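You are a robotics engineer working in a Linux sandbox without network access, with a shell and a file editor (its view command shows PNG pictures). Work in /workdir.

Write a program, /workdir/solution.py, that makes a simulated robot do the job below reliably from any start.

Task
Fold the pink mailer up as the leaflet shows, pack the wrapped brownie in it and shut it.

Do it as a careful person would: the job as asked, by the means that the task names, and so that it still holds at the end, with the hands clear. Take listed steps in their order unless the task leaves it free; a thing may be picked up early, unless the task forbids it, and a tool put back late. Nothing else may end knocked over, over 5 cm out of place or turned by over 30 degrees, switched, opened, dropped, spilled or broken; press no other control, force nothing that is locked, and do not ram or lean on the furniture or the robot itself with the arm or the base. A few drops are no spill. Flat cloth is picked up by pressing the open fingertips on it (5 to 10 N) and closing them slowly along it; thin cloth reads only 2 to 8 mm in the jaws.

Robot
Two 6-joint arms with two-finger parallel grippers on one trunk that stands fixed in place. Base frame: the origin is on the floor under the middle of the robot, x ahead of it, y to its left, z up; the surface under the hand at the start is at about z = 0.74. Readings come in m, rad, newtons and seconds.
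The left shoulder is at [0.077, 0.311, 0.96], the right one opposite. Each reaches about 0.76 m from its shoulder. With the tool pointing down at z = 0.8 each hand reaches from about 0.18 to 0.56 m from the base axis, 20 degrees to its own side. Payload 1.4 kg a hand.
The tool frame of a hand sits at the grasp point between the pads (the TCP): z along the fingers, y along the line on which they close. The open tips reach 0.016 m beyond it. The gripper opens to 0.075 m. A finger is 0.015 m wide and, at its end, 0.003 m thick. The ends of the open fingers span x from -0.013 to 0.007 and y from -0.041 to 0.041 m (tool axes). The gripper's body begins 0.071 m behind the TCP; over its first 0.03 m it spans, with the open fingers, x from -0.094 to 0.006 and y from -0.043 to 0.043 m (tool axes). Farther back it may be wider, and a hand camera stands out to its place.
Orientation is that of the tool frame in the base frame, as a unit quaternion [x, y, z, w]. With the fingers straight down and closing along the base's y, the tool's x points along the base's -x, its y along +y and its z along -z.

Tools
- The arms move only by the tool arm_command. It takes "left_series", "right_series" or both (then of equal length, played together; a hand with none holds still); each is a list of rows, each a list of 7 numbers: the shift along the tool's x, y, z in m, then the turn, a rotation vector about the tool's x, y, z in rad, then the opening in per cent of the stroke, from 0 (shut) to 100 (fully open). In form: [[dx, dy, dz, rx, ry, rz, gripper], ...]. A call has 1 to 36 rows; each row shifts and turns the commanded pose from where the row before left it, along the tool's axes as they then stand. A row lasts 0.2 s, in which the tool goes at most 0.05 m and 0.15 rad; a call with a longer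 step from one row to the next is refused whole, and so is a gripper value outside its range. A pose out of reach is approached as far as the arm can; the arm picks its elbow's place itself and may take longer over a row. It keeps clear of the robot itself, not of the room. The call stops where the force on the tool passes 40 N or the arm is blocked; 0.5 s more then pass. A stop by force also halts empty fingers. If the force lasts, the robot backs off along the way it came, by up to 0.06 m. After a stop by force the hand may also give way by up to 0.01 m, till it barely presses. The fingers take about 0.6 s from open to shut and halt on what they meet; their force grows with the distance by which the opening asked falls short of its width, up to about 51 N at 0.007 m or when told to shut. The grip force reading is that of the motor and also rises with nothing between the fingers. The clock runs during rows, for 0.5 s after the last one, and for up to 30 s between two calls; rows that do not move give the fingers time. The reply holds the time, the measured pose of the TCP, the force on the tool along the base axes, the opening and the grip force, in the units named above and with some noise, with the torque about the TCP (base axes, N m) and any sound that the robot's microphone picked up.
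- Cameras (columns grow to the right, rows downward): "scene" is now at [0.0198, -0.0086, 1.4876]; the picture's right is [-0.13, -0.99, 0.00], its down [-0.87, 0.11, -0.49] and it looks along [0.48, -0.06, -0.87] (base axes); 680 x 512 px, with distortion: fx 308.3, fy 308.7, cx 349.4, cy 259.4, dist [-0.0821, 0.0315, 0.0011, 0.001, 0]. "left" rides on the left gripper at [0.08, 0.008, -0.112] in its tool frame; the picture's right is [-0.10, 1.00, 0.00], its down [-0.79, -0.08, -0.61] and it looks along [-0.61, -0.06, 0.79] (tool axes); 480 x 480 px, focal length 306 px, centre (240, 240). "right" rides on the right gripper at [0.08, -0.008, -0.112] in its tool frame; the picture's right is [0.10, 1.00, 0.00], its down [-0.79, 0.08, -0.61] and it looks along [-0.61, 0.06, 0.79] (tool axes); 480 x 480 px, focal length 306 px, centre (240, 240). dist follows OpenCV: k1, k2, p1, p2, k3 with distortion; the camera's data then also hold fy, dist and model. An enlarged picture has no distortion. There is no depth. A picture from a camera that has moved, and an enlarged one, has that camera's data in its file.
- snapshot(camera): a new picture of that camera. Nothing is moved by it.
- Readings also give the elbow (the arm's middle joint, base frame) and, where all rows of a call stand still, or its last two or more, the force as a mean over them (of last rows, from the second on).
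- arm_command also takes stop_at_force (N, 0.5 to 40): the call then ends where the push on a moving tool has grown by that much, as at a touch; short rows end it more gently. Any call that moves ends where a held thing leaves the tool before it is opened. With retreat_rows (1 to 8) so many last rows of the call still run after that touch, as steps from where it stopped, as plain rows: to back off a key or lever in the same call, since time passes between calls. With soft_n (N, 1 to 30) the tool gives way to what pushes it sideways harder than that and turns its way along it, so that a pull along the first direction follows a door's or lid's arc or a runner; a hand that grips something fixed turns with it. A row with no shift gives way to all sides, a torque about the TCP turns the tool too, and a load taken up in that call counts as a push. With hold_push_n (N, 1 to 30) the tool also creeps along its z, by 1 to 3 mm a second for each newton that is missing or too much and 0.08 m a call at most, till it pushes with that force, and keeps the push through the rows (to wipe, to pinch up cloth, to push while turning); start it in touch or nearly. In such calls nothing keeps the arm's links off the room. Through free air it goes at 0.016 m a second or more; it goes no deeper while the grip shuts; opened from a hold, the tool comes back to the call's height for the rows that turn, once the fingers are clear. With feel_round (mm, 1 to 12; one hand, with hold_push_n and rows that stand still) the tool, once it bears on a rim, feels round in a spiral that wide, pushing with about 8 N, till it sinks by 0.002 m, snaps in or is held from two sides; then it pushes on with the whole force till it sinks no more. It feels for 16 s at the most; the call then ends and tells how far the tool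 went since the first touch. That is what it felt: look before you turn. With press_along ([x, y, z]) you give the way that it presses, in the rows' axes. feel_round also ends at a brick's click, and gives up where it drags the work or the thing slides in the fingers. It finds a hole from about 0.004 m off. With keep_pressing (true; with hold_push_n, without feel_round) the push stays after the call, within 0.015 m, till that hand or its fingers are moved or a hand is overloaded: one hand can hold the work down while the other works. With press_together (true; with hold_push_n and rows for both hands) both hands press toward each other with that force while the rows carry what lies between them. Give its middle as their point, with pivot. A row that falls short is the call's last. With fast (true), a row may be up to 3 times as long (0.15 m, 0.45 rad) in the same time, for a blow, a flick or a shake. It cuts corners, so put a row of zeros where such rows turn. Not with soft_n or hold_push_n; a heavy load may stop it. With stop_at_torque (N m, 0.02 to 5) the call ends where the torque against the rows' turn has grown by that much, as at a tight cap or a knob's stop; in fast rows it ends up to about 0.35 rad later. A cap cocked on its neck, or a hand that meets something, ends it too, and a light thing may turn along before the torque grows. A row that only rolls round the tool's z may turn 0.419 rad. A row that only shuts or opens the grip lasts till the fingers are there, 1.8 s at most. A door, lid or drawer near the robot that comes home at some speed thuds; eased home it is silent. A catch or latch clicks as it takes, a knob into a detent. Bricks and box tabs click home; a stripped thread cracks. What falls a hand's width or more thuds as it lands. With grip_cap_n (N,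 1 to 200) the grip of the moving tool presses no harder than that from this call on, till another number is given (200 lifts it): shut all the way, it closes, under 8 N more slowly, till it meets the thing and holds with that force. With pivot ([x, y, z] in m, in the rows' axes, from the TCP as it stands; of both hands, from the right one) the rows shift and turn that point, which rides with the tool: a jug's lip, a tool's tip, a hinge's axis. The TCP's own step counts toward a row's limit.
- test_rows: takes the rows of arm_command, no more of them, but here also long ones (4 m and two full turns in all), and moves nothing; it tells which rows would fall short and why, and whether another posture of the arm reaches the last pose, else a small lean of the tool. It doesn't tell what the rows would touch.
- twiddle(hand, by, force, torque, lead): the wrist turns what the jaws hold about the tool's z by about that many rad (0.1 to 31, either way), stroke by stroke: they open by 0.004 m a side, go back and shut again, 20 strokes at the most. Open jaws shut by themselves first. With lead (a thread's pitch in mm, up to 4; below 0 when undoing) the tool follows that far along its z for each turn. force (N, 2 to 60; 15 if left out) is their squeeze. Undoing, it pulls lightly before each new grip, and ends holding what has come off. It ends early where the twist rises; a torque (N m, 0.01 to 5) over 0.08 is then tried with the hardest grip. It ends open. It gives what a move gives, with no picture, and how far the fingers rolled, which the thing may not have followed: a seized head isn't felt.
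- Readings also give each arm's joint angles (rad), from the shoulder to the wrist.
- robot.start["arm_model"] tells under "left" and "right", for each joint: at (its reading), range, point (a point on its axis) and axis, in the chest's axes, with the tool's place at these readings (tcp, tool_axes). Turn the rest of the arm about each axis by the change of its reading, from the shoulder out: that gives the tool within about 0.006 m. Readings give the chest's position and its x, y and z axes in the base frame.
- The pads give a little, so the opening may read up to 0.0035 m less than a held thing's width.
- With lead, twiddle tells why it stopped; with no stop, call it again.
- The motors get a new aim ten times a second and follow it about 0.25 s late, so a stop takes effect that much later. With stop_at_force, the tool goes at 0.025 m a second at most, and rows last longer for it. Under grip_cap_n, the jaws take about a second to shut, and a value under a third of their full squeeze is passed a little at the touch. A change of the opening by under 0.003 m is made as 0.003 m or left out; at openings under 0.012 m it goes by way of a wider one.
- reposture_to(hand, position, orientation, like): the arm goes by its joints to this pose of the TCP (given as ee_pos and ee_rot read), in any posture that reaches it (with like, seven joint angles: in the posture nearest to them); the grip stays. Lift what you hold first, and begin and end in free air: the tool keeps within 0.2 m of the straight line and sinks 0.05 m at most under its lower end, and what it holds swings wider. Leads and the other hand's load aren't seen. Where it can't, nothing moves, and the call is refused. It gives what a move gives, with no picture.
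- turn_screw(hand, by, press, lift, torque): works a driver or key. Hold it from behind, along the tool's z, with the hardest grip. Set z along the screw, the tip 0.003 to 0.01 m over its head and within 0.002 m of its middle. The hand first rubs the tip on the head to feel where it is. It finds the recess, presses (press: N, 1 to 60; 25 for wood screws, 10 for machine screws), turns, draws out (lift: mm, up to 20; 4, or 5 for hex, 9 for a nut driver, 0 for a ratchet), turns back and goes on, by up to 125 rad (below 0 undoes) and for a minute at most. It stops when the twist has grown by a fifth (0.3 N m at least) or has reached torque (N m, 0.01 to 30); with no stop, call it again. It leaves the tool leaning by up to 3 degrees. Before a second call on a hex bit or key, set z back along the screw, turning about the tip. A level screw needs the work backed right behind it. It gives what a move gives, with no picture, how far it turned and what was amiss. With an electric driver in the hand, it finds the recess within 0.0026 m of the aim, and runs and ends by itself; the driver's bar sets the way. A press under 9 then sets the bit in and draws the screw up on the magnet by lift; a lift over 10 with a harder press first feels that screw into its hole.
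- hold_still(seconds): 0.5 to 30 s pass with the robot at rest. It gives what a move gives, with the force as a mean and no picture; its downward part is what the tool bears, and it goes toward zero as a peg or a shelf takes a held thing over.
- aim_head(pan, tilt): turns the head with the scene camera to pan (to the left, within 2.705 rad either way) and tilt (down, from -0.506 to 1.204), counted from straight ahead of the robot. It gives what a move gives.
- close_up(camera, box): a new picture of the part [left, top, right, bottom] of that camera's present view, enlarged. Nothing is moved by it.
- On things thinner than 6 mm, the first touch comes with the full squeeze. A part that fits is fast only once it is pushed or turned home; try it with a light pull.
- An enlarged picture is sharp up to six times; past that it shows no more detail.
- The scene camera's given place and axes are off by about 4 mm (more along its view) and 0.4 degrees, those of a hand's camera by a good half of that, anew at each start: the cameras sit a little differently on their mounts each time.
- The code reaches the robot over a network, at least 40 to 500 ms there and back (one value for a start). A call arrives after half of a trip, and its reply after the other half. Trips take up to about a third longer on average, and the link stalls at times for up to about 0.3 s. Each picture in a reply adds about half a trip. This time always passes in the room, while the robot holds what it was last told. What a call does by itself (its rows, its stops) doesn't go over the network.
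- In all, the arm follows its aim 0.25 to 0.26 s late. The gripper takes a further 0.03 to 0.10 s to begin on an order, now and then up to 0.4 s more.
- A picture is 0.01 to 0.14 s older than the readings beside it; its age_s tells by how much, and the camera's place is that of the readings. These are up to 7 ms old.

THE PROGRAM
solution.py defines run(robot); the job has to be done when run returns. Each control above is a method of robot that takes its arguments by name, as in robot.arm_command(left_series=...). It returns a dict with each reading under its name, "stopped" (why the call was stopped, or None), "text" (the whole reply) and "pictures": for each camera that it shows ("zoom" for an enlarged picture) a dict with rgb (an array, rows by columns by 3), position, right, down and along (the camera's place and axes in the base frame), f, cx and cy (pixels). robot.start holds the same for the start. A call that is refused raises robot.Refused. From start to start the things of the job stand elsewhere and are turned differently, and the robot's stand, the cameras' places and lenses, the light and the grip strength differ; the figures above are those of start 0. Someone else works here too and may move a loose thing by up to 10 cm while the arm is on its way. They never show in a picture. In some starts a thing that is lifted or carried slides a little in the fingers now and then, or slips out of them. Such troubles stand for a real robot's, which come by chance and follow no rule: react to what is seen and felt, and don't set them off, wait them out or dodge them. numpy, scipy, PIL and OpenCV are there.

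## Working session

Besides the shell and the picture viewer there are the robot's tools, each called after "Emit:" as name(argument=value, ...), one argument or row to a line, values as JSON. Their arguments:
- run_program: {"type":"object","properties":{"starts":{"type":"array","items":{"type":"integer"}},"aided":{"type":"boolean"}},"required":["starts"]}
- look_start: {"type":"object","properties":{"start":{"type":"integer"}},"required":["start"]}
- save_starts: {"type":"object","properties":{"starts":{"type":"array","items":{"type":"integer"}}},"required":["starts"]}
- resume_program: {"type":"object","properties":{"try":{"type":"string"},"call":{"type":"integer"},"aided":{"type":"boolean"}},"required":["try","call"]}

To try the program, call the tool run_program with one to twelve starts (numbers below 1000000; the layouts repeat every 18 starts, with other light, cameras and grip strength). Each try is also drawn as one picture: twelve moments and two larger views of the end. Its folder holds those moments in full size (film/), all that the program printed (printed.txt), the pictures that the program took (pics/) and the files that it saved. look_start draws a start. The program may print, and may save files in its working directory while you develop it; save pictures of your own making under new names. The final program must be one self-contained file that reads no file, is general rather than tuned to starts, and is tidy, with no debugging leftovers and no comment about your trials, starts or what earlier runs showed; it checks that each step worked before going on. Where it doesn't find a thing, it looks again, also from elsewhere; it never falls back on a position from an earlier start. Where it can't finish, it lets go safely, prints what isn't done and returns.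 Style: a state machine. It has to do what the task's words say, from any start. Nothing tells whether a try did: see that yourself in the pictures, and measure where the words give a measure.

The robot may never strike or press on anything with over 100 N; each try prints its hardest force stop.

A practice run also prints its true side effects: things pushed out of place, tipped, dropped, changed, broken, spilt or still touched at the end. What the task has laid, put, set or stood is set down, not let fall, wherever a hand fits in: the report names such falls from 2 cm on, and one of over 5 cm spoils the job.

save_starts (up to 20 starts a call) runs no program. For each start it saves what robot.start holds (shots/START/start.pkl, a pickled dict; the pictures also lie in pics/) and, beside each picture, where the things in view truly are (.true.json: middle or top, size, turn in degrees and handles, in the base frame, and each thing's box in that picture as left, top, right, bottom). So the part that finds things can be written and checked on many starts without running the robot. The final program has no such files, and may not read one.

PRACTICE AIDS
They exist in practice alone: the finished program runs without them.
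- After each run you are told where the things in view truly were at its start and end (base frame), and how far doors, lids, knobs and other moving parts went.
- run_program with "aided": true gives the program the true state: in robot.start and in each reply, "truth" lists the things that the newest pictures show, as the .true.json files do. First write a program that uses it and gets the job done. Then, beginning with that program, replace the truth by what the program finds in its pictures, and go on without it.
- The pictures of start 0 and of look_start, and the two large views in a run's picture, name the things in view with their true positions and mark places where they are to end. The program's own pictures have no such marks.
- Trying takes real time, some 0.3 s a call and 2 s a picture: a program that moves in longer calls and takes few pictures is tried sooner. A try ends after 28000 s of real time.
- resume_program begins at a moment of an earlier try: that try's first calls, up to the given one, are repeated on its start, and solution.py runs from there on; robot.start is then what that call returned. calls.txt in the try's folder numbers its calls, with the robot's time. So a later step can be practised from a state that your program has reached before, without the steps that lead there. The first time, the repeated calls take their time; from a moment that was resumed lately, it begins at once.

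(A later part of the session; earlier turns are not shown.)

```bash
cd /workdir && cat src/a_base.py src/b_arm.py
```

```text
import itertools
import re

import cv2
import numpy as np
from scipy.optimize import least_squares
from scipy.spatial.transform import Rotation

MM = 0.001
DEG = np.pi / 180
X, Y, Z = np.eye(3)


class Trouble(Exception):
    """A step cannot be finished."""


def require(condition, trouble):
    if not condition:
        raise Trouble(trouble)


# ---------------------------------------------------------------- geometry

def unit(v):
    v = np.asarray(v, float)
    return v / np.linalg.norm(v)


def rot(v):
    return cv2.Rodrigues(np.asarray(v, float))[0]


def rotvec(R):
    return Rotation.from_matrix(R).as_rotvec()


def pose(p=(0, 0, 0), R=None):
    T = np.eye(4)
    T[:3, 3] = p
    if R is not None:
        T[:3, :3] = R
    return T


def pose6(x):
    return pose(x[:3], rot(x[3:]))


def inv(T):
    return pose(-T[:3, :3].T @ T[:3, 3], T[:3, :3].T)


def apply(T, p):
    return np.asarray(p, float) @ T[:3, :3].T + T[:3, 3]


def shifted(T, d):
    return pose(T[:3, 3] + d, T[:3, :3])


def turn_about(point, v):
    R = rot(v)
    return pose(point - R @ point, R)


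def gap6(A, B):
    """Shift and turn that lead from pose A to pose B."""
    return np.r_[B[:3, 3] - A[:3, 3], rotvec(B[:3, :3] @ A[:3, :3].T)]


def blend(A, B, t):
    d = gap6(A, B) * t
    return pose(A[:3, 3] + d[:3], rot(d[3:]) @ A[:3, :3])


def facing(z, x):
    """Rotation with the fingers along z and the camera's side towards x."""
    z = unit(z)
    x = unit(np.asarray(x, float) - z * np.dot(x, z))
    return np.c_[x, np.cross(z, x), z]


# -------------------------------------------------------------------- arms

JOINTS = [0, 1, 3, 4, 5, 6]
STIFFNESS = np.array([80, 80, 80, 10, 10, 10.0])      # N m / rad
DRAG = [[0.009, 0.006, 0.017, 0.017, 0.020, 0.016],   # rad that friction holds a joint back, moving up
        [0.004, 0.013, 0.019, 0.022, 0.019, 0.013]]   # and down
MOST_LEAD = 0.13                                      # an aim farther beyond the tool makes the robot stop as blocked
OPEN = 75                                             # mm between the fingers
FULL = 200                                            # the grip cap that is none
TIP = np.array([0.0, 0.0, 0.016])                     # middle of the fingers' ends, from the TCP
TIP_CORNERS = np.array([(0.0045, y, 0.0157) for y in (-0.0397, 0.0397)])   # what its camera sees of an open hand's ends
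# The hand's corners that stand out farthest, from the fingertips: its camera, its jaws' rail and its wrist.
HAND = np.array([(0.102, y, z) for y in (-0.02, 0.02) for z in (-0.122, -0.158)]
                + [(x, y, -0.095) for x in (0.006, -0.094) for y in (-0.046, 0.046)] + [(-0.01, 0, -0.2)])
TRUNK_FRONT, TRUNK_TOP = 0.15, 0.90                   # the plate that the shoulders stand on
# Expected size of each calibration term: base, joint zeros, camera mount, gear play, sag.
CALIBRATION_SPREAD = np.r_[[0.01] * 3, [0.02] * 3, [0.06] * 6, [0.004] * 3, [0.01] * 3, [0.002] * 6, [0.1] * 6]


class Chain:
    """The arm's kinematics as the motors know them."""

    def __init__(self, model, chest):
        self.at = np.array(model["at"])[JOINTS]
        self.low, self.high = np.array(model["range"])[JOINTS].T
        self.point = np.array(model["point"])[JOINTS] + chest
        self.axis = np.array([unit(model["axis"][j]) for j in JOINTS])
        axes = Rotation.from_matrix(np.array(model["tool_axes"]).T).as_matrix()
        self.tool = pose(np.array(model["tcp"]) + chest, axes)

    def forward(self, q):
        """Tool pose, joint axes and joint points."""
        R, t = np.eye(3), np.zeros(3)
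        axes, points = np.empty((6, 3)), np.empty((6, 3))
        for j in range(6):
            axes[j], points[j] = R @ self.axis[j], R @ self.point[j] + t
            R = R @ rot(self.axis[j] * (q[j] - self.at[j]))
            t = points[j] - R @ self.point[j]
        return pose(t, R) @ self.tool, axes, points

    def jacobian(self, q, at=(0, 0, 0)):
        T, axes, points = self.forward(q)
        return np.vstack([np.cross(axes, apply(T, at) - points).T, axes.T])

    def weight_torque(self, q):
        T, axes, points = self.forward(q)
        moment = np.cross(apply(T, [-0.04, 0, -0.12]) - points, -8 * Z)
        moment[:3] += np.cross((points[2] + points[3]) / 2 - points[:3], -15 * Z)
        moment[:2] += np.cross((points[2] - points[1]) / 2, -15 * Z)
        return (axes * moment).sum(1)


class Arm:
    """One arm: where its fingertips truly are, and what to command to get them somewhere."""

    def __init__(self, name, start):
        self.name = name
        self.side = 1 if name == "right" else -1
        self.chain = Chain(start["arm_model"][name], start["chest position"])
        self.aim = self.read_pose(start)
        self.mount = inv(self.aim) @ Picture(start["pictures"][name]).pose
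        self.grip = OPEN
        self.way = np.zeros(6)                        # the way each joint last moved
        self.push = np.zeros(3)
        self.load = 0                                 # N that the fingers carry
        self.adrift = False
        self.known = 0                                # pictures that its calibration rests on
        self.drag = np.array(DRAG)
        self.terms = np.zeros(len(CALIBRATION_SPREAD))
        self.tip_from_camera = inv(self.mount) @ pose(TIP)
        self.update(start)
        self.goal = self.tip

    def read_pose(self, reply):
        return pose(reply[self.name + "_ee_pos"], Rotation.from_quat(reply[self.name + "_ee_rot"]).as_matrix())

    def refine(self, q, T, trust):
        """Joint angles near q that agree with the tool pose T."""
        weight = np.array([1, 1, 1, 0.15, 0.15, 0.15]) * trust
        A = self.chain.jacobian(q) * weight[:, None]
        self.q = q + np.linalg.solve(A.T @ A + np.eye(6), A.T @ (gap6(self.chain.forward(q)[0], T) * weight))

    def learn(self):
        """After a move through free air, correct the friction of the joints that moved."""
        short = (self.planned - self.q) * self.way
        for j in np.nonzero((self.travel > 0.015) & (np.abs(short) < 0.02))[0]:
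            self.drag[int(self.way[j] < 0), j] += 0.2 * (short[j] - 0.001)

    def update(self, reply):
        self.refine(np.array(reply[self.name + "_joint angles"])[JOINTS], self.read_pose(reply), 3)
        self.gap, self.squeeze = reply[self.name + "_finger_gap"] / MM, reply[self.name + "_finger_force"]

    def camera_at(self, q, way, terms=None):
        t = self.terms if terms is None else terms
        sag = t[24:30] * self.chain.weight_torque(q) / STIFFNESS
        T = self.chain.forward(q + t[6:12] + (t[18:24] - 0.0025) * way + sag)[0]
        base = shifted(turn_about(self.chain.point[0], t[3:6]), t[:3])
        return base @ T @ pose6(t[12:18]) @ self.mount

    def tip_at(self, q, way):
        return self.camera_at(q, way) @ self.tip_from_camera

    @property
    def camera(self):
        return self.camera_at(self.q, self.way)

    @property
    def tip(self):
        return self.tip_at(self.q, self.way)

    def solve(self, T, q=None):
        """Joint readings that put the fingertips at T, or None if T is out of reach."""
        q = self.chain.at if q is None else q
        weight = np.array([1, 1, 1, 0.2, 0.2, 0.2])
        for _ in range(50):
            miss = gap6(self.tip_at(q, 0), T) * weight
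            if np.abs(miss).max() < 5e-5:
                return q
            A = self.chain.jacobian(q, TIP) * weight[:, None]
            step = np.linalg.solve(A.T @ A + 1e-5 * np.eye(6), A.T @ miss)
            q = np.clip(q + step * min(1, 0.4 / np.abs(step).max()), self.chain.low + 0.06, self.chain.high - 0.06)
        return None

    def reaches(self, T):
        corners = apply(T, HAND)
        clear = (corners[:, 0] > TRUNK_FRONT + 0.015) | (corners[:, 2] > TRUNK_TOP + 0.02)
        return clear.all() and self.solve(T) is not None

    def stiffness(self, direction):
        """Newtons that it takes to push the fingertips a metre that way."""
        return 1 / ((self.chain.jacobian(self.q, TIP)[:3].T @ direction) ** 2 / STIFFNESS).sum()

    def friction(self, q, way):
        """How far the command has to lead each joint to keep it moving that way."""
        lead = np.where(way > 0, self.drag[0], self.drag[1])
        lead[1] += 0.0023 * abs(self.chain.weight_torque(q)[1])
        return lead * way

    def plan(self, steps):
        """Motor aims and grips, row by row, for a list of Steps."""
        rows, way = [], self.way
        reached = turned = q = self.planned if self.push.any() else self.q
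        T, push = self.goal, self.push
        for step in steps:
            end = T if step.pose is None else step.pose
            grip = self.grip if step.grip is None else step.grip
            d = gap6(T, end)
            n = max(step.rows, int(np.ceil(max(np.linalg.norm(d[:3]), 0.17 * np.linalg.norm(d[3:])) / (step.pace * MM))))
            for k in range(1, n + 1):
                q = self.solve(blend(T, end, k / n), q)
                if q is None:
                    raise Trouble(f"the {self.name} hand cannot reach {np.round(end[:3, 3], 3)}")
                need = q - (self.terms[18:24] - 0.0025) * way - reached
                moving = np.abs(need) > 0.002
                new_way = np.where(moving, np.sign(need), way)
                if k == 1 and (new_way != way).any():
                    rows.append((self.motor_aim(reached, new_way, push), self.grip))
                turned, way = np.where(new_way != way, reached, turned), new_way
                reached = np.where(moving, q - (self.terms[18:24] - 0.0025) * way, reached)
                force = push + (step.push - push) * k / n
                rows.append((self.motor_aim(reached, way, force), self.grip + (grip - self.grip) * k / n))
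            T, push, self.grip = end, step.push, grip
        self.goal, self.push, self.way = T, push, way
        self.planned, self.travel = reached, np.abs(reached - turned)
        return rows

    def motor_aim(self, q, way, force):
        lean = self.chain.jacobian(q, TIP)[:3].T @ (force + self.load * Z) / STIFFNESS
        lean *= min(1, MOST_LEAD / (np.linalg.norm(self.chain.jacobian(q)[:3] @ lean) + 1e-9))
        return self.chain.forward(np.clip(q + self.friction(q, way) + lean, self.chain.low, self.chain.high))[0]

    def row(self, aim, grip):
        """The row of arm_command that takes the motors' aim there."""
        step, self.aim = inv(self.aim) @ aim, aim
        return np.r_[step[:3, 3], rotvec(step[:3, :3]), np.clip(100 * grip / OPEN, 0, 100)].tolist()

    def calibrate(self, views):
        """Fit the arm's errors to (joints, ways, true camera pose) triples; returns the usual miss that is left."""
        weight = np.r_[[1 / 0.0006] * 3, [1 / 0.003] * 3]

        def misses(x):
            gaps = [gap6(self.camera_at(q, way, x * CALIBRATION_SPREAD), T) * weight for q, way, T in views]
            return np.r_[np.concatenate(gaps), x]

        fit = least_squares(misses, self.terms / CALIBRATION_SPREAD, loss="soft_l1", f_scale=2, max_nfev=15)
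        self.terms = fit.x * CALIBRATION_SPREAD
        self.goal = self.tip
        return np.median(np.linalg.norm((fit.fun[:6 * len(views)].reshape(-1, 6) / weight)[:, :3], axis=1))

    def find_tips(self, picture, ends):
        """Place the fingertips by the pixels at which the hand's camera has seen the end of each."""
        if all(ends):
            seen = np.array([np.median(pixels, 0) for pixels in ends])
            fit = least_squares(lambda x: (picture.pixels(apply(inv(self.mount), TIP_CORNERS + x)) - seen).ravel(), np.zeros(3))
            self.tip_from_camera = inv(self.mount) @ pose(TIP + fit.x)
            self.goal = self.tip


class Step:
    """A straight piece of a hand's path: end pose, mm a row, opening in mm, and force to bear on the work."""

    def __init__(self, pose=None, pace=20, grip=None, push=(0, 0, 0), rows=1):
        self.pose, self.pace, self.grip, self.push, self.rows = pose, pace, grip, np.array(push, float), rows


class Hands:
    """Both arms behind the robot's arm_command."""

    def __init__(self, robot):
        self.robot = robot
        self.left, self.right = Arm("left", robot.start), Arm("right", robot.start)
        self.both = (self.left, self.right)
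        self.reply = robot.start
        self.clicks = 0

    def take(self, reply):
        self.reply = reply
        self.clicks += sum(line.count("click") for line in reply["text"].splitlines() if line.startswith("heard"))
        for arm in self.both:
            arm.update(reply)

    def move(self, paths):
        """Play {arm: [Step, ...]} together."""
        plans = {arm: arm.plan(steps) for arm, steps in paths.items()}
        count = max(map(len, plans.values()))
        todo = [{arm: rows[min(k, len(rows) - 1)] for arm, rows in plans.items()} for k in range(count)]
        while todo:
            series, played = {arm.name + "_series": [] for arm in todo[0]}, []
            for k, ends in enumerate(todo):
                gaps = [gap6(arm.aim, T) for arm, (T, _) in ends.items()]
                parts = 1 + int(max(max(np.linalg.norm(d[:3]) / 0.049, np.linalg.norm(d[3:]) / 0.148) for d in gaps))
                if len(played) + parts > 36:
                    break
                for left_over in range(parts, 0, -1):
                    for arm, (T, grip) in ends.items():
                        series[arm.name + "_series"].append(arm.row(blend(arm.aim, T, 1 / left_over), grip))
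                    played.append((k, {arm: arm.aim for arm in ends}))
            self.take(self.robot.arm_command(**series))
            stop, short = self.reply["stopped"], re.search(r"out of reach.*?row (\d+).*?short by ([\d.]+)", self.reply["text"])
            if stop:
                holding = {arm: (arm.aim, arm.grip) for arm in self.both if arm not in plans and arm.push.any()}
                self.lose_aims()
                require("left the tool" in stop, "the arms were " + stop)
                k, _ = played[int(re.search(r"row (\d+)", stop)[1]) - 1]
                todo = [{**ends, **holding} for ends in todo[min(k + 1, len(todo) - 1):]]
                continue
            k, aims = played[int(short[1]) - 1 if short else -1]
            for arm, aim in aims.items():
                arm.aim, arm.adrift = aim, arm.adrift or bool(short)
            require(not short or float(short[2]) < 0.025, "a pose was out of reach")
            todo = todo[k + 1:]

    def grip(self, arm, opening, force=FULL):
        """Work the fingers alone, to this opening or till they press with this force."""
        if force == FULL and opening == arm.grip == 0:      # just lifting the cap leaves a light hold as it is
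            self.grip(arm, 0, 45)
        arm.grip, arm.load = opening, 0
        rows = [[0, 0, 0, 0, 0, 0, 100 * opening / OPEN]] * (3 if force > 50 else 6)
        self.take(self.robot.arm_command(**{arm.name + "_series": rows}, grip_cap_n=force))
        if self.reply["stopped"]:
            self.lose_aims()

    def lose_aims(self):
        """A stop sets both arms' aims to about where they stand."""
        for arm in self.both:
            arm.aim, arm.adrift = arm.read_pose(self.reply), True

    def anchor(self, arm):
        """In free air, tell the arm its aim outright, which a stop may have shifted."""
        self.take(self.robot.reposture_to(hand=arm.name, position=arm.aim[:3, 3].tolist(), like=self.reply[arm.name + "_joint angles"],
                                          orientation=Rotation.from_matrix(arm.aim[:3, :3]).as_quat().tolist()))
        arm.adrift = False

    def glide(self, paths):
        """Move through free air, come to rest, and learn from where the arms end."""
        for arm in paths:
            if arm.adrift:
                self.anchor(arm)
        self.move({arm: steps + [Step(push=steps[-1].push, rows=2)] for arm, steps in paths.items()})
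        for arm in paths:
            arm.learn()

    def place(self, paths, within=0.001):
        """Glide, then correct until the fingertips are where they should be."""
        self.glide(paths)
        for _ in range(3):
            off = [arm for arm in paths if np.linalg.norm(arm.tip[:3, 3] - arm.goal[:3, 3]) > within]
            if off:
                self.move({arm: [Step(rows=2)] for arm in off})
```

```bash
cd /workdir && cat src/c_see.py src/d_mailer.py
```

```text
# ---------------------------------------------------------------- pictures

TABLE_Z = 0.74
# The part of a hand camera's picture that its own open gripper hides.
GRIPPER = [(0, 290), (145, 175), (175, 175), (170, 325), (298, 335), (298, 175), (335, 175), (480, 300), (480, 480), (0, 480)]


class Picture:
    """A picture with its camera's lens and pose, and what its colours tell."""

    def __init__(self, data, gripper=False):
        self.rgb = np.ascontiguousarray(data["rgb"])
        axes = Rotation.from_matrix(np.c_[data["right"], data["down"], data["along"]]).as_matrix()
        self.pose = pose(data["position"], axes)
        self.f = np.array([data["f"], data.get("fy", data["f"])])
        self.centre = np.array([data["cx"], data["cy"]]) - 0.5
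        self.dist = np.array(data["dist"]) if "dist" in data else None

        log = np.log(cv2.GaussianBlur(self.rgb.astype(np.float32), (0, 0), 0.8) + 12)
        level, red, blue = log.mean(2), log[..., 0] - log[..., 1], log[..., 2] - log[..., 1]
        grey = (red < 0.14) & (level >= np.percentile(level, 85) - 0.5)
        if grey.sum() > 500:
            red, blue = red - np.median(red[grey]), blue - np.median(blue[grey])
        self.level = level - np.median(level[grey] if grey.sum() > 500 else level)
        self.red, self.blue = red, blue
        self.card = np.clip(red / 0.27, 0, 1) * np.clip((blue + 0.1) / 0.06, 0, 1)
        self.brown = np.clip(red / 0.2, 0, 1) * np.clip((-blue - 0.03) / 0.08, 0, 1)
        self.rosy = np.exp(level) * (np.exp(red) - 1) * np.clip((blue + 0.16) / 0.06, 0, 1)
        dark = ((self.level < -0.42) & (self.card < 0.5)).astype(np.uint8)
        self.free = 1 - cv2.dilate(cv2.erode(dark, np.ones((7, 7))), np.ones((13, 13)))   # not hidden by an arm
        if gripper:
            self.free = cv2.fillPoly(np.ones_like(dark), [np.array(GRIPPER)], 0)
            self.level *= self.free

    def pixels(self, d):
        """Where points given in the camera's axes fall."""
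        xy = d[..., :2] / np.maximum(d[..., 2:], 1e-3)
        if self.dist is not None:
            k1, k2, p1, p2, k3 = self.dist
            x, y = xy[..., 0], xy[..., 1]
            r = np.minimum(x * x + y * y, 3)
            g = 1 + r * (k1 + r * (k2 + r * k3))
            xy = np.stack([x * g + 2 * p1 * x * y + p2 * (r + 2 * x * x),
                           y * g + p1 * (r + 2 * y * y) + 2 * p2 * x * y], -1)
        return xy * self.f + self.centre

    def project(self, points):
        return self.pixels(apply(inv(self.pose), points))

    def rays(self, pixels):
        """Directions, in the camera's axes, of the pixels of a picture without distortion."""
        return np.c_[(pixels - self.centre) / self.f, np.ones(len(pixels))].astype(np.float32)


class Plan:
    """A square of a level plane as a picture shows it from above: columns along x, rows along y."""

    def __init__(self, picture, middle, half, scale, z=TABLE_Z):
        self.eye, self.scale, self.z = picture.pose[:3, 3], scale, z
        self.corner = np.asarray(middle, float)[:2] - half
        self.size = 2 * int(half / scale) + 1
        gx, gy = np.meshgrid(*(self.corner[:, None] + scale * np.arange(self.size)))
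        self.source = picture.project(np.stack([gx, gy, np.full(gx.shape, z)], -1)).astype(np.float32)

    def show(self, image):
        return cv2.remap(image, self.source, None, cv2.INTER_LINEAR)

    def cells(self, points):
        """Where the camera sees these points on the plane."""
        d = points - self.eye
        return (self.eye[:2] + d[..., :2] * (self.z - self.eye[2]) / d[..., 2:] - self.corner) / self.scale

    def paint(self, shapes):
        """Mask of what these convex shapes, given by their corners in the room, cover."""
        image = np.zeros((self.size, self.size), np.float32)
        for corners in shapes:
            cv2.fillConvexPoly(image, cv2.convexHull(np.int32(self.cells(corners) * 16)), 1, shift=4)
        return image

    def match(self, image, pattern, mask):
        """The best correlation of the image with the pattern within the mask, and the shift that gives it."""
        x, y, w, h = cv2.boundingRect(np.uint8(mask))
        weight, pattern = mask[y:y + h, x:x + w] / mask.sum(), pattern[y:y + h, x:x + w]
        pattern = pattern - (pattern * weight).sum()
        mean, square, cross = (cv2.matchTemplate(a, b, cv2.TM_CCORR) for a, b in ((image, weight), (image ** 2, weight), (image, pattern * weight)))
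        _, value, _, at = cv2.minMaxLoc(cross / np.sqrt((square - mean ** 2 + 0.02) * (pattern ** 2 * weight).sum()))
        return value, (np.array(at) - (x, y)) * self.scale


def on_table(x):
    return pose([x[0], x[1], TABLE_Z], rot(Z * x[2]))


def finger_end(picture, near):
    """Pixel of the end of the dark finger that points up near the given pixel, or None."""
    x0, y0 = int(near[0]) - 22, int(near[1]) - 28
    level = picture.rgb[y0:y0 + 64, x0:x0 + 44].max(2).astype(np.float32)
    dark = np.percentile(level[-12:], 10)
    _, labels, stats, _ = cv2.connectedComponentsWithStats((level < dark + 30).astype(np.uint8))
    k = 1 + np.argmax(stats[1:, 4] * (stats[1:, 1] + stats[1:, 3] == len(level)))
    top = stats[k, 1]
    col = int(np.nonzero(labels[top] == k)[0].mean())
    if not (5 <= top < 56 and 8 <= col <= 35):
        return None
    patch = level[top - 4:top + 5, col - 7:col + 8]
    behind = np.median(patch[:2])
    if patch[:2].std() > 8 or behind < dark + 70:
        return None
    cover = np.clip((behind - patch) / (behind - dark), 0, 1)
    cover[cover < 0.12] = 0
    middle = (cover[4:7] * np.arange(15)).sum() / cover[4:7].sum()
    return np.array([x0 + col - 7 + middle, y0 + top + 4.5 - cover[:, 5:10].sum(0).max()])


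# -------------------------------------------------------------- the mailer
# Its frame: origin on the table under the middle of the floor, x to the right, y to the lid.

CARD = 0.003


def _panels():
    """name: (parent, point on the crease, axis that folds it up, outline), all in mm on the flat blank."""
    def whole(half):
        return half + [(-u, v) for u, v in half[::-1]]

    def flip(outline, su, sv):
        return [(su * u, sv * v) for u, v in outline][::su * sv]

    panels = {
        "floor": (None, (0, 0), X, whole([(85.2, -56.5), (88.3, -56.5), (88.3, 56.5), (85.2, 56.5)])),
        "front": ("floor", (0, -56.5), -X, whole([(3.7, -104.6), (7.4, -107.1), (10.4, -114.5), (85.2, -114.5), (85.2, -56.5)])),
        "back": ("floor", (0, 56.5), X, whole([(85.2, 56.5), (85.2, 114.5), (77.2, 114.5)])),
        "lid": ("back", (0, 114.5), X, whole([(77.2, 114.5), (77.2, 116.5), (77.2, 217.3), (77.2, 223.8), (72.2, 223.8)])),
        "tuck": ("lid", (0, 223.8), X, whole([(72.2, 223.8), (72.2, 256), (70.7, 263.6), (66.4, 270.1), (60, 274.5), (52, 276)])),
    }
    ear = [(85.2, 59.6), (134, 59.6), (137.4, 63.2), (137.4, 96.4), (112.6, 110.4), (85.2, 112.5)]
    wing = [(77.2, 116.5), (84.6, 117.6), (92, 121.2), (98.6, 126.8), (112.6, 143), (126, 163.5), (126, 200.4), (77.2, 217.3)]
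    outer = [(88.3, -56.5), (93, -57.8), (146.3, -57.8), (146.3, -53.6), (146.3, 53.6), (146.3, 57.8), (93, 57.8), (88.3, 56.5)]
    top = [(146.3, -53.6), (153, -53.4), (153, 53.4), (146.3, 53.6)]
    inner = [(153, -53.4), (209, -51.2), (209, -40), (212, -39), (212, -20), (209, -19),
             (209, 19), (212, 20), (212, 39), (209, 40), (209, 51.2), (153, 53.4)]
    for side, s in (("right", 1), ("left", -1)):
        panels[side + " front ear"] = ("front", (85.2 * s, 0), -Y * s, flip(ear, s, -1))
        panels[side + " back ear"] = ("back", (85.2 * s, 0), -Y * s, flip(ear, s, 1))
        panels[side + " wing"] = ("lid", (77 * s, 0), -Y * s, flip(wing, s, 1))
        panels[side + " outer"] = ("floor", (88.3 * s, 0), -Y * s, flip(outer, s, 1))
        panels[side + " top"] = (side + " outer", (146.3 * s, 0), -Y * s, flip(top, s, 1))
        panels[side + " inner"] = (side + " top", (153 * s, 0), -Y * s, flip(inner, s, 1))
    return panels


PANELS = _panels()
NAMES = list(PANELS)
SLOTS = [[(a, c), (a, d), (b, d), (b, c)] for a, b in ((79.4, 83.8), (-83.8, -79.4)) for c, d in ((17.8, 41.6), (-41.6, -17.8))]


def fold(angles):
    """Each panel's move from the flat blank, in the mailer's frame, for {name: degrees}."""
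    moves = {None: np.eye(4)}
    for name, (parent, (u, v), axis, _) in PANELS.items():
        moves[name] = moves[parent] @ turn_about(np.array([u * MM, v * MM, CARD / 2]), axis * angles.get(name, 0) * DEG)
    return moves


def panels_at(place, angles):
    """The moves of all panels as one array, for a mailer whose frame is at place."""
    moves = fold(angles)
    return place @ np.array([moves[name] for name in NAMES])


def outlines(place, angles):
    return [apply(T, np.c_[PANELS[name][3], np.full(len(PANELS[name][3]), 1.5)] * MM)
            for name, T in zip(NAMES, panels_at(place, angles))]


def _shapes():
    """A map of each panel at 0.25 mm (0 none, 1 near a crease, 2 near a cut), and points along its rim."""
    def draw(outline, holes, corner, size):
        mask = np.zeros(size[::-1], np.uint8)
        for corners, value in [(outline, 1)] + [(hole, 0) for hole in holes]:
            cv2.fillPoly(mask, [np.int32((np.array(corners) - corner) * 64)], value, shift=4)
        return mask

    maps, rim = [], []
    for k, (name, (*_, outline)) in enumerate(PANELS.items()):
        holes = SLOTS if name == "floor" else []
        corner = np.min(outline, 0) - 2
        size = np.int32((np.max(outline, 0) + 2 - corner) * 4)
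        joined = [n for n in NAMES if PANELS[n][0] == name or PANELS[name][0] == n]
        others = sum(draw(PANELS[n][3], [], corner, size) for n in joined)
        own = draw(outline, holes, corner, size)
        to_cut = cv2.distanceTransform(np.uint8(own + others > 0), cv2.DIST_L2, 3)
        to_rim = cv2.distanceTransform(own, cv2.DIST_L2, 3)
        maps.append((corner * MM, own * np.uint8(1 + (to_cut <= to_rim + 2))))
        for corners in map(np.array, [outline] + holes):
            for a, b in zip(corners, np.roll(corners, -1, 0)):
                count = int(np.linalg.norm(b - a) / 4)
                rim += [[k, *(a + t * (b - a)) * MM, w, *unit(b - a), 0]
                        for t in (np.arange(count) + 0.5) / max(count, 1) for w in (0, CARD)]
    rim = np.array(rim)
    return maps, rim[:, 0].astype(int), rim[:, 1:4], rim[:, 4:]


MAPS, RIM_PANEL, RIM, RIM_WAY = _shapes()


def cast(panels, rays, which=range(len(NAMES)), behind=None):
    """Depth and colour (1 face, 0.25 cut edge, 0 none) that rays meet, for panels given in the camera's axes."""
    depth, colour = (np.full(len(rays), 9.0), np.zeros(len(rays))) if behind is None else map(np.copy, behind)
    for k in which:
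        (corner, cells), T = MAPS[k], inv(panels[k]).astype(np.float32)
        eye, d = T[:3, 3], T[:3, :3] @ rays.T
        for n, w in enumerate(np.linspace(0, CARD, 3)[::-1 if eye[2] > 0 else 1]):
            t = np.float32(w - eye[2]) / (d[2] + 1e-9)
            col, row = (eye[:2, None] + t * d[:2] - corner[:, None]) * 4000 + 0.5
            near = np.nonzero((t > 0) & (t < depth) & (col >= 0) & (row >= 0) & (col < cells.shape[1]) & (row < cells.shape[0]))[0]
            kind = cells[row[near].astype(int), col[near].astype(int)]
            hit, kind = near[kind > 0], kind[kind > 0]
            depth[hit], colour[hit] = t[hit], np.where((kind == 2) & (n > 0), 0.25, 1)
    return depth, colour


def fit_edges(picture, layout, x, spread, reach, skip=()):
    """Fit x so that the card's edges fall on the picture's; layout(x) gives the panels in the camera's axes.

    Returns x, the count of edge points that were met, and the count of those in view.
    """
    start, x, prior = np.array(x, float), np.array(x, float), np.asarray(spread, float) ** -2.0

    def project(panels, k, points):
        return picture.pixels(np.einsum("nij,nj->ni", panels[k, :3, :3], points) + panels[k, :3, 3])

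    for far in reach:
        panels = layout(x)
        at = project(panels, RIM_PANEL, RIM)
        along = project(panels, RIM_PANEL, RIM + 1e-4 * RIM_WAY) - at
        across = along[:, ::-1] * [1, -1] / (np.linalg.norm(along, axis=1)[:, None] + 1e-12)
        fall = cast(panels, picture.rays(at - 1.2 * across))[1] - cast(panels, picture.rays(at + 1.2 * across))[1]
        inside = ((at > 4) & (at < np.array(picture.card.shape[::-1]) - 5)).all(1)
        use = np.nonzero((np.abs(fall) > 0.5) & inside & ~np.isin(RIM_PANEL, skip))[0]
        if len(use) < 20:
            return x, 0, len(use)
        at, out = at[use], across[use] * np.sign(fall[use])[:, None]
        t = np.arange(-far - 2, far + 2.1, 0.5)
        line = (at[:, None] + t[:, None] * out[:, None]).astype(np.float32)
        profile = cv2.remap(picture.card if far > 5 else picture.rosy, line, None, cv2.INTER_LINEAR, borderMode=cv2.BORDER_REPLICATE)
        if far <= 5:
            profile /= profile.max(1, keepdims=True).clip(10)
        free = cv2.remap(picture.free, line, None, cv2.INTER_NEAREST)[:, 2:-2]
        drop = (profile[:, :-4] - profile[:, 4:]) * free
        k = np.clip((drop * np.exp(-0.5 * (t[2:-2] / far) ** 2)).argmax(1), 1, drop.shape[1] - 2)
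        a, b, c = (drop[np.arange(len(use)), k + j] for j in (-1, 0, 1))
        offset = t[k + 2] + 0.5 * np.clip(0.5 * (a - c) / np.minimum(a - 2 * b + c, -1e-6), -1, 1)
        in_view = free[:, free.shape[1] // 2] > 0
        seen = in_view & (b > 0.16)
        J = np.stack([((project(layout(x + e), RIM_PANEL[use], RIM[use]) - at) * out).sum(1) / 1e-5 for e in 1e-5 * np.eye(len(x))], 1)
        step = np.zeros(len(x))
        for n in range(8):
            w = seen / (1 + ((offset - J @ step) * (1 + 0.5 * n) / (far + 3)) ** 2) ** 2 / far
            step = np.linalg.solve((J.T * w) @ J + np.diag(prior), (J.T * w) @ offset + prior * (start - x))
        x += step
    return x, int((seen & (np.abs(offset - J @ step) < 1.6)).sum()), int(in_view.sum())


def carried(name):
    """Numbers of a panel and of all that hang on it."""
    return [NAMES.index(name)] + [k for n in NAMES if PANELS[n][0] == name for k in carried(n)]


class Mailer:
    """Where the mailer lies (x, y, turn) and how far each crease is folded (degrees)."""

    def __init__(self, x, angles=None):
        self.x = np.array(x, float)
        self.angles = {**dict.fromkeys(NAMES[1:], 0.0), **(angles or {})}
        self.met, self.wrong = 0, 1                   # shares of its edges that a picture bore out, and of its area that it did not

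    @property
    def frame(self):
        return on_table(self.x)

    @property
    def corners(self):
        return np.concatenate(outlines(self.frame, self.angles))

    def __getitem__(self, name):
        return self.angles[name]

    def search(self, picture, turns):
        """Find it anywhere on the table, at one of these turns."""
        plan = Plan(picture, (0.42, 0.05), 0.75, 0.005)
        card, best = plan.show(picture.card), (-1, None)
        for turn in turns:
            inside = plan.paint(outlines(on_table([*self.x[:2], turn]), self.angles))
            value, shift = plan.match(card, inside, cv2.dilate(inside, np.ones((9, 9))))
            if value > best[0]:
                best = value, np.r_[self.x[:2] + shift, turn]
        self.x = best[1]

    def fit(self, picture, unknown, reach):
        """Fit it to an enlarged picture; the creases named in unknown may stand at any angle."""
        camera = inv(picture.pose)
        rows, cols = np.nonzero(picture.free[::3, ::3])
        rays, card = picture.rays(np.c_[cols, rows] * 3.0), picture.card[rows * 3, cols * 3]

        def refine(names, reach, skip=()):
            def layout(x):
                return panels_at(camera @ on_table(x), {**self.angles, **dict(zip(names, x[3:]))})

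            x, met, in_view = fit_edges(picture, layout, np.r_[self.x, [self[n] for n in names]],
                                        [0.02, 0.02, 0.1] + [3] * len(names), reach, skip)
            self.x, self.met = x[:3], met / max(in_view, 60)
            self.angles.update(zip(names, x[3:]))

        unsure = [k for name in unknown for k in carried(name)]
        refine([], reach, unsure)
        for name in unknown:
            moving = carried(name)
            still = cast(panels_at(camera @ self.frame, self.angles), rays, set(range(len(NAMES))) - set(moving))
            tries = np.arange(-30 if "ear" in name else -6 if "wing" in name else 0, 121, 2.5 if len(moving) < 4 else 1.5)
            wrong = [((cast(panels_at(camera @ self.frame, {**self.angles, name: t}), rays, moving, still)[1] - card) ** 2).sum()
                     for t in tries]
            self.angles[name] = float(tries[np.argmin(wrong + 0.2 * np.abs(tries - self[name]))])
        refine([n for n in self.angles if n in unknown or abs(self[n]) > 0.5 or n == "lid"], (8, 5, 3, 3))
        colour = cast(panels_at(camera @ self.frame, self.angles), rays)[1]
        self.wrong = (np.abs(colour - card) > 0.8).sum() / max((colour == 1).sum(), 1)

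    def locate_camera(self, picture, shift, turn, reach):
        """The pose from which a picture of the flat blank was truly taken, or None."""
        def camera(x):
            return pose(picture.pose[:3, 3] + x[:3], rot(x[3:]) @ picture.pose[:3, :3])

        panels = panels_at(self.frame, self.angles)
        x, met, in_view = fit_edges(picture, lambda x: inv(camera(x)) @ panels, np.zeros(6), [shift] * 3 + [turn] * 3, reach)
        return camera(x) if met > max(60, 0.7 * in_view) else None


# --------------------------------------------------- the brownie, the table

BROWNIE = np.array([0.105, 0.052, 0.028])
BAND = 0.042


def block(place, length, width, height):
    """Corners of a block that stands at place."""
    return apply(place, list(itertools.product((-length / 2, length / 2), (-width / 2, width / 2), (0, height))))


def match_brownie(picture, middle, half, scale, turns):
    """Score and place (x, y, turn) of the best match, near middle, for two dark brown ends about a pale band."""
    length, width, height = BROWNIE
    plan = Plan(picture, middle, half, scale, TABLE_Z + height)
    image, best = plan.show(np.clip(picture.level, -0.7, 0.6) - 0.3 * picture.brown), (-1, None)
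    for turn in turns:
        place = on_table([*middle[:2], turn])
        body = plan.paint([block(place, *BROWNIE)])
        top, band = (plan.paint([block(place @ pose(Z * height), n, width, 0)]) for n in (length, BAND))
        mask = cv2.dilate(body, np.ones((2 * int(0.008 / scale) + 1,) * 2)) - body * (1 - top)
        value, shift = plan.match(image, 1.5 * band - top, mask)
        if value > best[0]:
            best = value, np.r_[middle[:2] + shift, turn]
    return best


class Table:
    """How far each spot of the table is from its edges and from the other things on it."""

    def __init__(self, picture, own):
        """own: the shapes of the job's things, which do not count."""
        self.plan = Plan(picture, (0.45, 0), 0.6, 0.003)
        level = self.plan.show(picture.level)
        detail = cv2.GaussianBlur(level, (0, 0), 0.8) - cv2.GaussianBlur(level, (0, 0), 2)      # soft shadows have none
        own = cv2.dilate(self.plan.paint(own), np.ones((7, 7))) > 0
        edges = cv2.morphologyEx(np.uint8(np.abs(detail) > 0.018), cv2.MORPH_CLOSE, np.ones((3, 3))) * ~own
        _, labels, stats, _ = cv2.connectedComponentsWithStats(edges)
        _, labels = cv2.connectedComponents(np.uint8((edges == 0) | (stats[labels, 4] < 150)), connectivity=4)
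        self.clear = labels == np.bincount(labels[own]).argmax()

    def room(self, without=()):
        """A function that tells how near points come to anything, these further shapes included."""
        clear = self.clear & (self.plan.paint(without) == 0)
        distance = cv2.distanceTransform(np.uint8(clear), cv2.DIST_L2, 5) * self.plan.scale

        def nearest(points):
            cols, rows = np.clip((points[:, :2] - self.plan.corner) / self.plan.scale + 0.5, 0, self.plan.size - 1).astype(int).T
            return distance[rows, cols].min()
        return nearest


class Eyes:
    """The scene camera, and what it has shown of the mailer, the brownie and the table."""

    def __init__(self, robot):
        self.robot = robot
        self.fix = np.eye(4)                          # from the camera's given pose to its true one
        self.mailer = Mailer((0.4, 0, 0))
        self.pan = self.view = self.zoom = self.brownie = self.table = None

    def picture(self, reply, name):
        picture = Picture(reply["pictures"][name])
        picture.pose = self.fix @ picture.pose
        return picture

    def face(self, pan=0.0):
        """Take a plain picture with the head turned so."""
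        if pan != self.pan:
            self.robot.aim_head(pan=pan, tilt=1.12)
        self.pan, self.view = pan, self.picture(self.robot.snapshot(camera="scene"), "scene")

    def close_up(self, points, margin):
        """An enlarged picture of these points, with so many of the plain picture's pixels around them."""
        at, size = self.view.project(points), np.array(self.view.card.shape[::-1])
        half = size * min(0.5, ((np.ptp(at, axis=0) / 2 + margin) / size).max())
        middle = np.clip((at.min(0) + at.max(0)) / 2, half, size - half)
        return self.picture(self.robot.close_up(camera="scene", box=np.r_[middle - half, middle + half].tolist()), "zoom")

    def fit_mailer(self, guess, unknown):
        self.zoom, fits = self.close_up(guess.corners, 14), []
        for reach in ((6,), (24, 16, 10)):
            fits.append(Mailer(guess.x, guess.angles))
            fits[-1].fit(self.zoom, unknown, reach)
            if fits[-1].met > 0.72:
                break
        return max(fits, key=lambda fit: fit.met)

    def find_mailer(self):
        """Look for the flat blank all over the table; tells whether it was found."""
        self.mailer.search(self.view, np.arange(-180, 180, 4) * DEG)
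        self.mailer = self.fit_mailer(self.mailer, [])
        return self.mailer.met > 0.5

    def measure(self, *guesses):
        """See where the mailer is, and how the creases of the best of these guesses stand; returns how far it has moved."""
        before, guesses = self.mailer, guesses or [{}]
        fits = [self.fit_mailer(Mailer(before.x, {**before.angles, **guess}), list(guess)) for guess in guesses]
        if max(fit.met for fit in fits) < 0.5:
            self.face()
            for guess in guesses:
                moved = Mailer(before.x, {**before.angles, **guess})
                moved.search(self.view, before.x[2] + np.arange(-40, 41, 4) * DEG)
                fits.append(self.fit_mailer(moved, list(guess)))
        found = max(fits, key=lambda fit: fit.met - fit.wrong)
        require(found.met > 0.4, "the mailer cannot be made out")
        self.mailer = found
        return np.linalg.norm((found.x - before.x) * [1, 1, 0.1])

    def brownie_near(self, x, half=0.1):
        """Look closely for the brownie near x; tells whether it is there."""
        picture = self.close_up(block(on_table(x), *[2 * half] * 2, 0), 0)
        _, x = match_brownie(picture, x, half, 0.002, np.arange(0, 180, 6) * DEG)
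        score, x = match_brownie(picture, x, 0.09, 0.001, x[2] + np.arange(-4.5, 5, 1.5) * DEG)
        if score > 0.6:
            self.brownie = x
        return score > 0.6

    def find_brownie(self):
        """Look for it all over the table; tells whether it was found."""
        for _ in range(4):
            _, x = match_brownie(self.view, np.array([0.45, -0.05]), 0.5, 0.004, np.arange(0, 180, 10) * DEG)
            if self.brownie_near(x):
                return True
            cv2.circle(self.view.level, np.int32(self.view.project(np.r_[x[:2], TABLE_Z])).tolist(), 25, 0, -1)
        return False

    def true_up(self):
        """Correct the camera's distance and tilt by the flat blank, whose size is known."""
        true = self.mailer.locate_camera(self.zoom, 0.005, 0.005, (5, 3, 3))
        if true is not None:
            self.fix = true @ inv(self.zoom.pose) @ self.fix

    def map_table(self):
        self.face()
        self.table = Table(self.view, outlines(self.mailer.frame, self.mailer.angles) + [block(on_table(self.brownie), *BROWNIE)])
```

```bash
cd /workdir && sed -n 1,230p src/e_job.py
```

```text
# ------------------------------------------------------------ working on it
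# Places on the mailer are in mm and are given for the right hand; the left hand gets their mirror image.
# A hand's lean is (out, near, spin) in degrees: its body leans out to its own side and near to the robot,
# and spin turns its camera from the robot's side to its own side.

SQUARE = -90 * DEG
FLAT_PLACE = np.array([0.33, 0, SQUARE])              # here the hands reach the flat lid
WORK_PLACE = np.array([0.39, 0, SQUARE])              # and here they have room in front of the front wall
# Place and lean of the hand for each calibration picture.
VIEWS = [((70, -20, 150), (10, 10, 0)), ((60, 20, 90), (0, 0, 70)), ((90, 30, 70), (45, 0, 0)), ((-10, 0, 90), (25, 0, 90)),
         ((120, 0, 90), (20, 0, -40)), ((30, -60, 80), (10, -15, 10)), ((40, -70, 110), (35, 35, -20)),
         ((110, -60, 70), (50, -10, 40)), ((20, 40, 100), (15, 30, 30)), ((0, -50, 70), (5, 0, 0))]
# Spots at which a finger can press on the flat blank.
PRESS_SPOTS = {name: [(u * MM, v * MM, CARD) for u in range(-190, 191, 10) for v in range(-100, 261, 10)
                      if cv2.pointPolygonTest(np.float32(outline), (u, v), True) > 12] for name, (*_, outline) in PANELS.items()}
SLIDING = 0.38                                        # friction of the card on the table
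GENTLE = 4                                            # N of grip that leave no dent in the brownie
WEIGHT = 1.0                                          # N, of the brownie
LOCKED, CURLED, RAISED, FLAT = (90, 81, 99), (48, 50, 48), (45, 8, 8), (0, 0, 0)      # the three creases of a side wall
SHUT, AJAR = {"lid": 90, "tuck": 90}, {"lid": 50, "tuck": 56}
ON_WALL, ON_LID = (38, 0, 90), (60, 0, 90)            # leans for pinching the front wall and the standing lid
UPRIGHT = 88                                          # degrees of the back wall at which a side wall rolls freely
SETBACKS = 10
ramp = np.interp


def leaning(arm, out, near, spin):
    return rot(X * arm.side * out * DEG) @ rot(-Y * near * DEG) @ rot(Z * arm.side * spin * DEG) @ facing(-Z, -X)


def edge_on(out, near):
    """This lean, spun so that the finger's end lies level: a corner of it would dig into the card."""
    return out, near, -np.arctan2(np.sin(near * DEG), np.tan(out * DEG)) / DEG


def on(name, point, angles):
    """Where a point of the flat blank goes when the creases are folded so."""
    return apply(fold(angles)[name], np.array(point) * MM) / MM


def turned(name, direction, angles):
    return fold(angles)[name][:3, :3] @ np.array(direction, float)


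def side(arm, angles):
    return {f"{arm.name} {crease}": angle for crease, angle in zip(("outer", "top", "inner"), angles)}


def backed(T, distance):
    return T @ pose(-Z * distance * MM)


class Bench:
    """The robot at the table, and the small skills that the job's steps are made of."""

    def __init__(self, robot):
        self.robot, self.hands, self.eyes = robot, Hands(robot), Eyes(robot)
        self.left, self.right = self.hands.both
        self.in_hand = None                           # the brownie's pose in the right hand

    @property
    def mailer(self):
        return self.eyes.mailer

    @property
    def walls_up(self):
        return min(self.mailer["back"], self.mailer["front"]) > 82.5

    def at(self, arm, point, lean, gap=0):
        """Pose with a finger's end at this point: the outer finger of this gap, or the inner one of a gap below 0."""
        place = pose(np.array(point) * [arm.side, 1, 1] * MM, rot(-Z * SQUARE) @ leaning(arm, *lean))
        return self.mailer.frame @ place @ pose(Y * arm.side * gap / 2 * MM)

    def along(self, arm, direction):
        return self.mailer.frame[:3, :3] @ (np.array(direction, float) * [arm.side, 1, 1])

    def beside(self, arm, T, shift):
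        """T, shifted in the mailer's axes, and swung to point as much more ahead as the wrist needs."""
        T = shifted(T, self.along(arm, shift) * MM)
        swung = (turn_about(T[:3, 3], -Z * arm.side * swing * DEG) @ T for swing in range(0, 31, 5))
        return next((S for S in swung if arm.solve(S) is not None), T)

    def lag(self, arm):
        """By how many mm the fingertips have fallen short of their goal."""
        return np.linalg.norm(arm.goal[:3, 3] - arm.tip[:3, 3]) / MM

    def go(self, arm, *steps):
        self.hands.move({arm: list(steps)})

    def glide(self, arm, *steps):
        self.hands.glide({arm: list(steps)})

    def place(self, arm, *steps):
        self.hands.place({arm: list(steps)})

    def leave(self, arm, shift):
        """Stop pushing and move off."""
        self.go(arm, Step(rows=2), Step(self.beside(arm, arm.goal, shift)))

    def let_go(self, arm, opening, distance=90):
        """Stop pushing, open, and draw back along the fingers."""
        self.go(arm, Step(arm.tip, rows=2))
        self.hands.grip(arm, opening)
        self.go(arm, Step(backed(arm.goal, distance)))

    def park(self, *arms, out=0.33):
        """Move out sideways, then to where the hands hide nothing."""
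        paths = {}
        for arm in arms:
            x, y, z = arm.goal[:3, 3]
            aside = pose([min(x, 0.45), -arm.side * max(-arm.side * y, 0.22), max(z, TABLE_Z + 0.13)], leaning(arm, 20, 15, 0))
            rest = pose([0.27, -out * arm.side, TABLE_Z + 0.19], leaning(arm, 0, 0, 0))
            paths[arm] = [Step(aside, 25), Step(rest, 35)] if z < TABLE_Z + 0.18 else [Step(rest, 35)]
        self.hands.move(paths)

    def look_for(self, what, find):
        """Look ahead, then with the head turned and the hands drawn aside, till find() has it."""
        for pan in (0, -0.35, 0.35, 0):
            self.eyes.face(pan)
            found = find()
            if pan:
                self.eyes.face()
            if found:
                return
            self.park(*self.hands.both, out=0.44 if pan <= 0 else 0.33)
        raise Trouble(f"the {what} is not to be seen")

    def hand_picture(self, arm):
        picture = Picture(self.robot.snapshot(camera=arm.name)["pictures"][arm.name], gripper=True)
        arm.refine(arm.q, picture.pose @ inv(arm.mount), 30)
        picture.pose = arm.camera
        return picture

    def hold_down(self, arm, point, lean, force, above=60):
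        """Press the flat card onto the table with shut fingers."""
        self.go(arm, Step(self.at(arm, (*point, above), lean), 30, 0))
        self.glide(arm, Step(self.at(arm, (*point, 11), lean), 15))
        self.go(arm, Step(self.at(arm, (*point, 3), lean), 4), Step(push=-force * Z, rows=2))
        require(self.eyes.measure({"back": self.mailer["back"]}) < 0.018, "the mailer is not where it was")

    def pinch(self, arm, point, lean, opening):
        """Take a standing panel between the fingers."""
        target = self.at(arm, point, lean)
        self.go(arm, Step(backed(target, 85), 25, opening))
        self.glide(arm, Step(target, 15))
        self.hands.grip(arm, 0)
        require(arm.gap > 1.2, "the fingers missed the card")

    def calibrate(self, arms, views):
        """Learn the arms' errors from their own cameras' views of the flat blank; tells whether it lay still."""
        middle = on_table([np.clip(self.mailer.x[0], 0.34, 0.4), np.clip(self.mailer.x[1], -0.05, 0.1), SQUARE])
        before = {arm: arm.terms for arm in arms}
        for arm in arms:
            seen, ends = [], ([], [])
            for point, lean in views:
                target = pose(apply(middle, np.array(point) * [arm.side, 1, 1] * MM), leaning(arm, *lean))
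                if not arm.reaches(target):
                    continue
                self.glide(arm, Step(target, 25, OPEN), Step())
                picture = self.hand_picture(arm)
                camera = self.mailer.locate_camera(picture, 0.01, 0.1, (40, 30, 20, 14, 8, 5, 3, 3))
                if camera is not None and np.linalg.norm(camera[:3, 3] - picture.pose[:3, 3]) < 0.035:
                    seen.append((arm.q, arm.way, camera))
                    arm.calibrate(seen)
                for found, corner in zip(ends, TIP_CORNERS):
                    found.append(finger_end(picture, picture.pixels(apply(inv(arm.mount), corner))))
            arm.find_tips(picture, [[end for end in found if end is not None] for found in ends])
            arm.known = len(seen) if seen and arm.calibrate(seen) < 0.002 else 0
            self.park(arm)
        if self.eyes.measure() > 0.002:
            for arm in arms:
                arm.terms, arm.known = before[arm], 0
                arm.goal = arm.tip
        return all(arm.known >= 0.6 * len(views) for arm in arms)

    def short_of_leaflet(self, x):
        """This place for the flat blank, or as much nearer the robot as keeps its lid off what stands behind."""
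        room, edge = self.eyes.table.room(), RIM[RIM_PANEL == NAMES.index("tuck")]
        places = [x - X * back for back in np.arange(0, 0.06, 0.003)]
        return next((p for p in places if room(apply(on_table(p), edge)) > 0.006), places[-1])

    def drag_to(self, target):
        """Slide and turn the blank, stage by stage, under a finger of each hand."""
        for _ in range(10):
            miss = target - self.mailer.x
            miss[2] = (miss[2] + np.pi) % (2 * np.pi) - np.pi
            if (np.abs(miss) < [0.009, 0.015, 5.5 * DEG]).all():
                return
            goal = self.mailer.x + miss / max(1, abs(miss[2]) / (28 * DEG), np.linalg.norm(miss[:2]) / 0.16)
            self.drag(self.short_of_leaflet(goal) if self.mailer["back"] < 30 else goal)
            self.eyes.measure()
        raise Trouble("the blank does not follow the fingers")

    def drag(self, goal, force=12):
        def pressing(arm, point):
            lean = ramp(-point[1] * arm.side, [0.14, 0.38], [42, 12]), ramp(point[0], [0.28, 0.34, 0.5], [-12, 0, 20])
            return pose(point, leaning(arm, *edge_on(*lean)))

        start, end, half = (on_table(x) for x in (self.mailer.x, goal, (self.mailer.x + goal) / 2))
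        moves = fold(self.mailer.angles)
        spots = np.array([spot for name, spots in PRESS_SPOTS.items() if moves[name][2, 2] > 0.99 for spot in spots])
        strokes = {}
        for arm in self.hands.both:
            ideal = [np.clip(half[0, 3] - 0.01, 0.31, 0.42), min(half[1, 3] - 0.145 * arm.side, 0.36), TABLE_Z]
            for spot in sorted(spots, key=lambda spot: np.linalg.norm(apply(half, spot) - ideal)):
                strokes[arm] = [pressing(arm, apply(frame, spot)) for frame in (start, end)]
                if all(arm.reaches(T) and T[0, 3] > 0.285 for T in strokes[arm]):
                    break
            else:
                raise Trouble("the blank is out of reach")
        self.hands.move({arm: [Step(backed(a, 70), 30, 0)] for arm, (a, _) in strokes.items()})
        self.hands.glide({arm: [Step(shifted(a, 0.01 * Z), 15)] for arm, (a, _) in strokes.items()})
        self.hands.move({arm: [Step(a, 4), Step(push=-force * Z, rows=2)] for arm, (a, _) in strokes.items()})
        rows = int(max(np.linalg.norm(b[:3, 3] - a[:3, 3]) for a, b in strokes.values()) / 0.008) + 1
        paths = {}
        for arm, (a, b) in strokes.items():
            way = unit(b[:3, 3] - a[:3, 3] + 1e-9)
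            pull, b = force * (SLIDING * way - Z), shifted(b, 0.004 * way)
            paths[arm] = [Step(push=pull, rows=2), Step(b, 8, push=pull, rows=rows), Step(push=-force * Z, rows=2),
                          Step(rows=2), Step(backed(b, 70))]
        self.hands.move(paths)
        self.mailer.x = np.array(goal)

    def strayed(self, distance, degrees):
        return (np.abs(self.mailer.x - WORK_PLACE) > [distance, 1.2 * distance, degrees * DEG]).any()

    def slide_back(self, arm):
        """Slide the box, which this hand holds, to where the work is done."""
        self.go(arm, Step(on_table(WORK_PLACE) @ inv(self.mailer.frame) @ arm.tip, 6, push=-Z), Step(push=-Z, rows=2))
```

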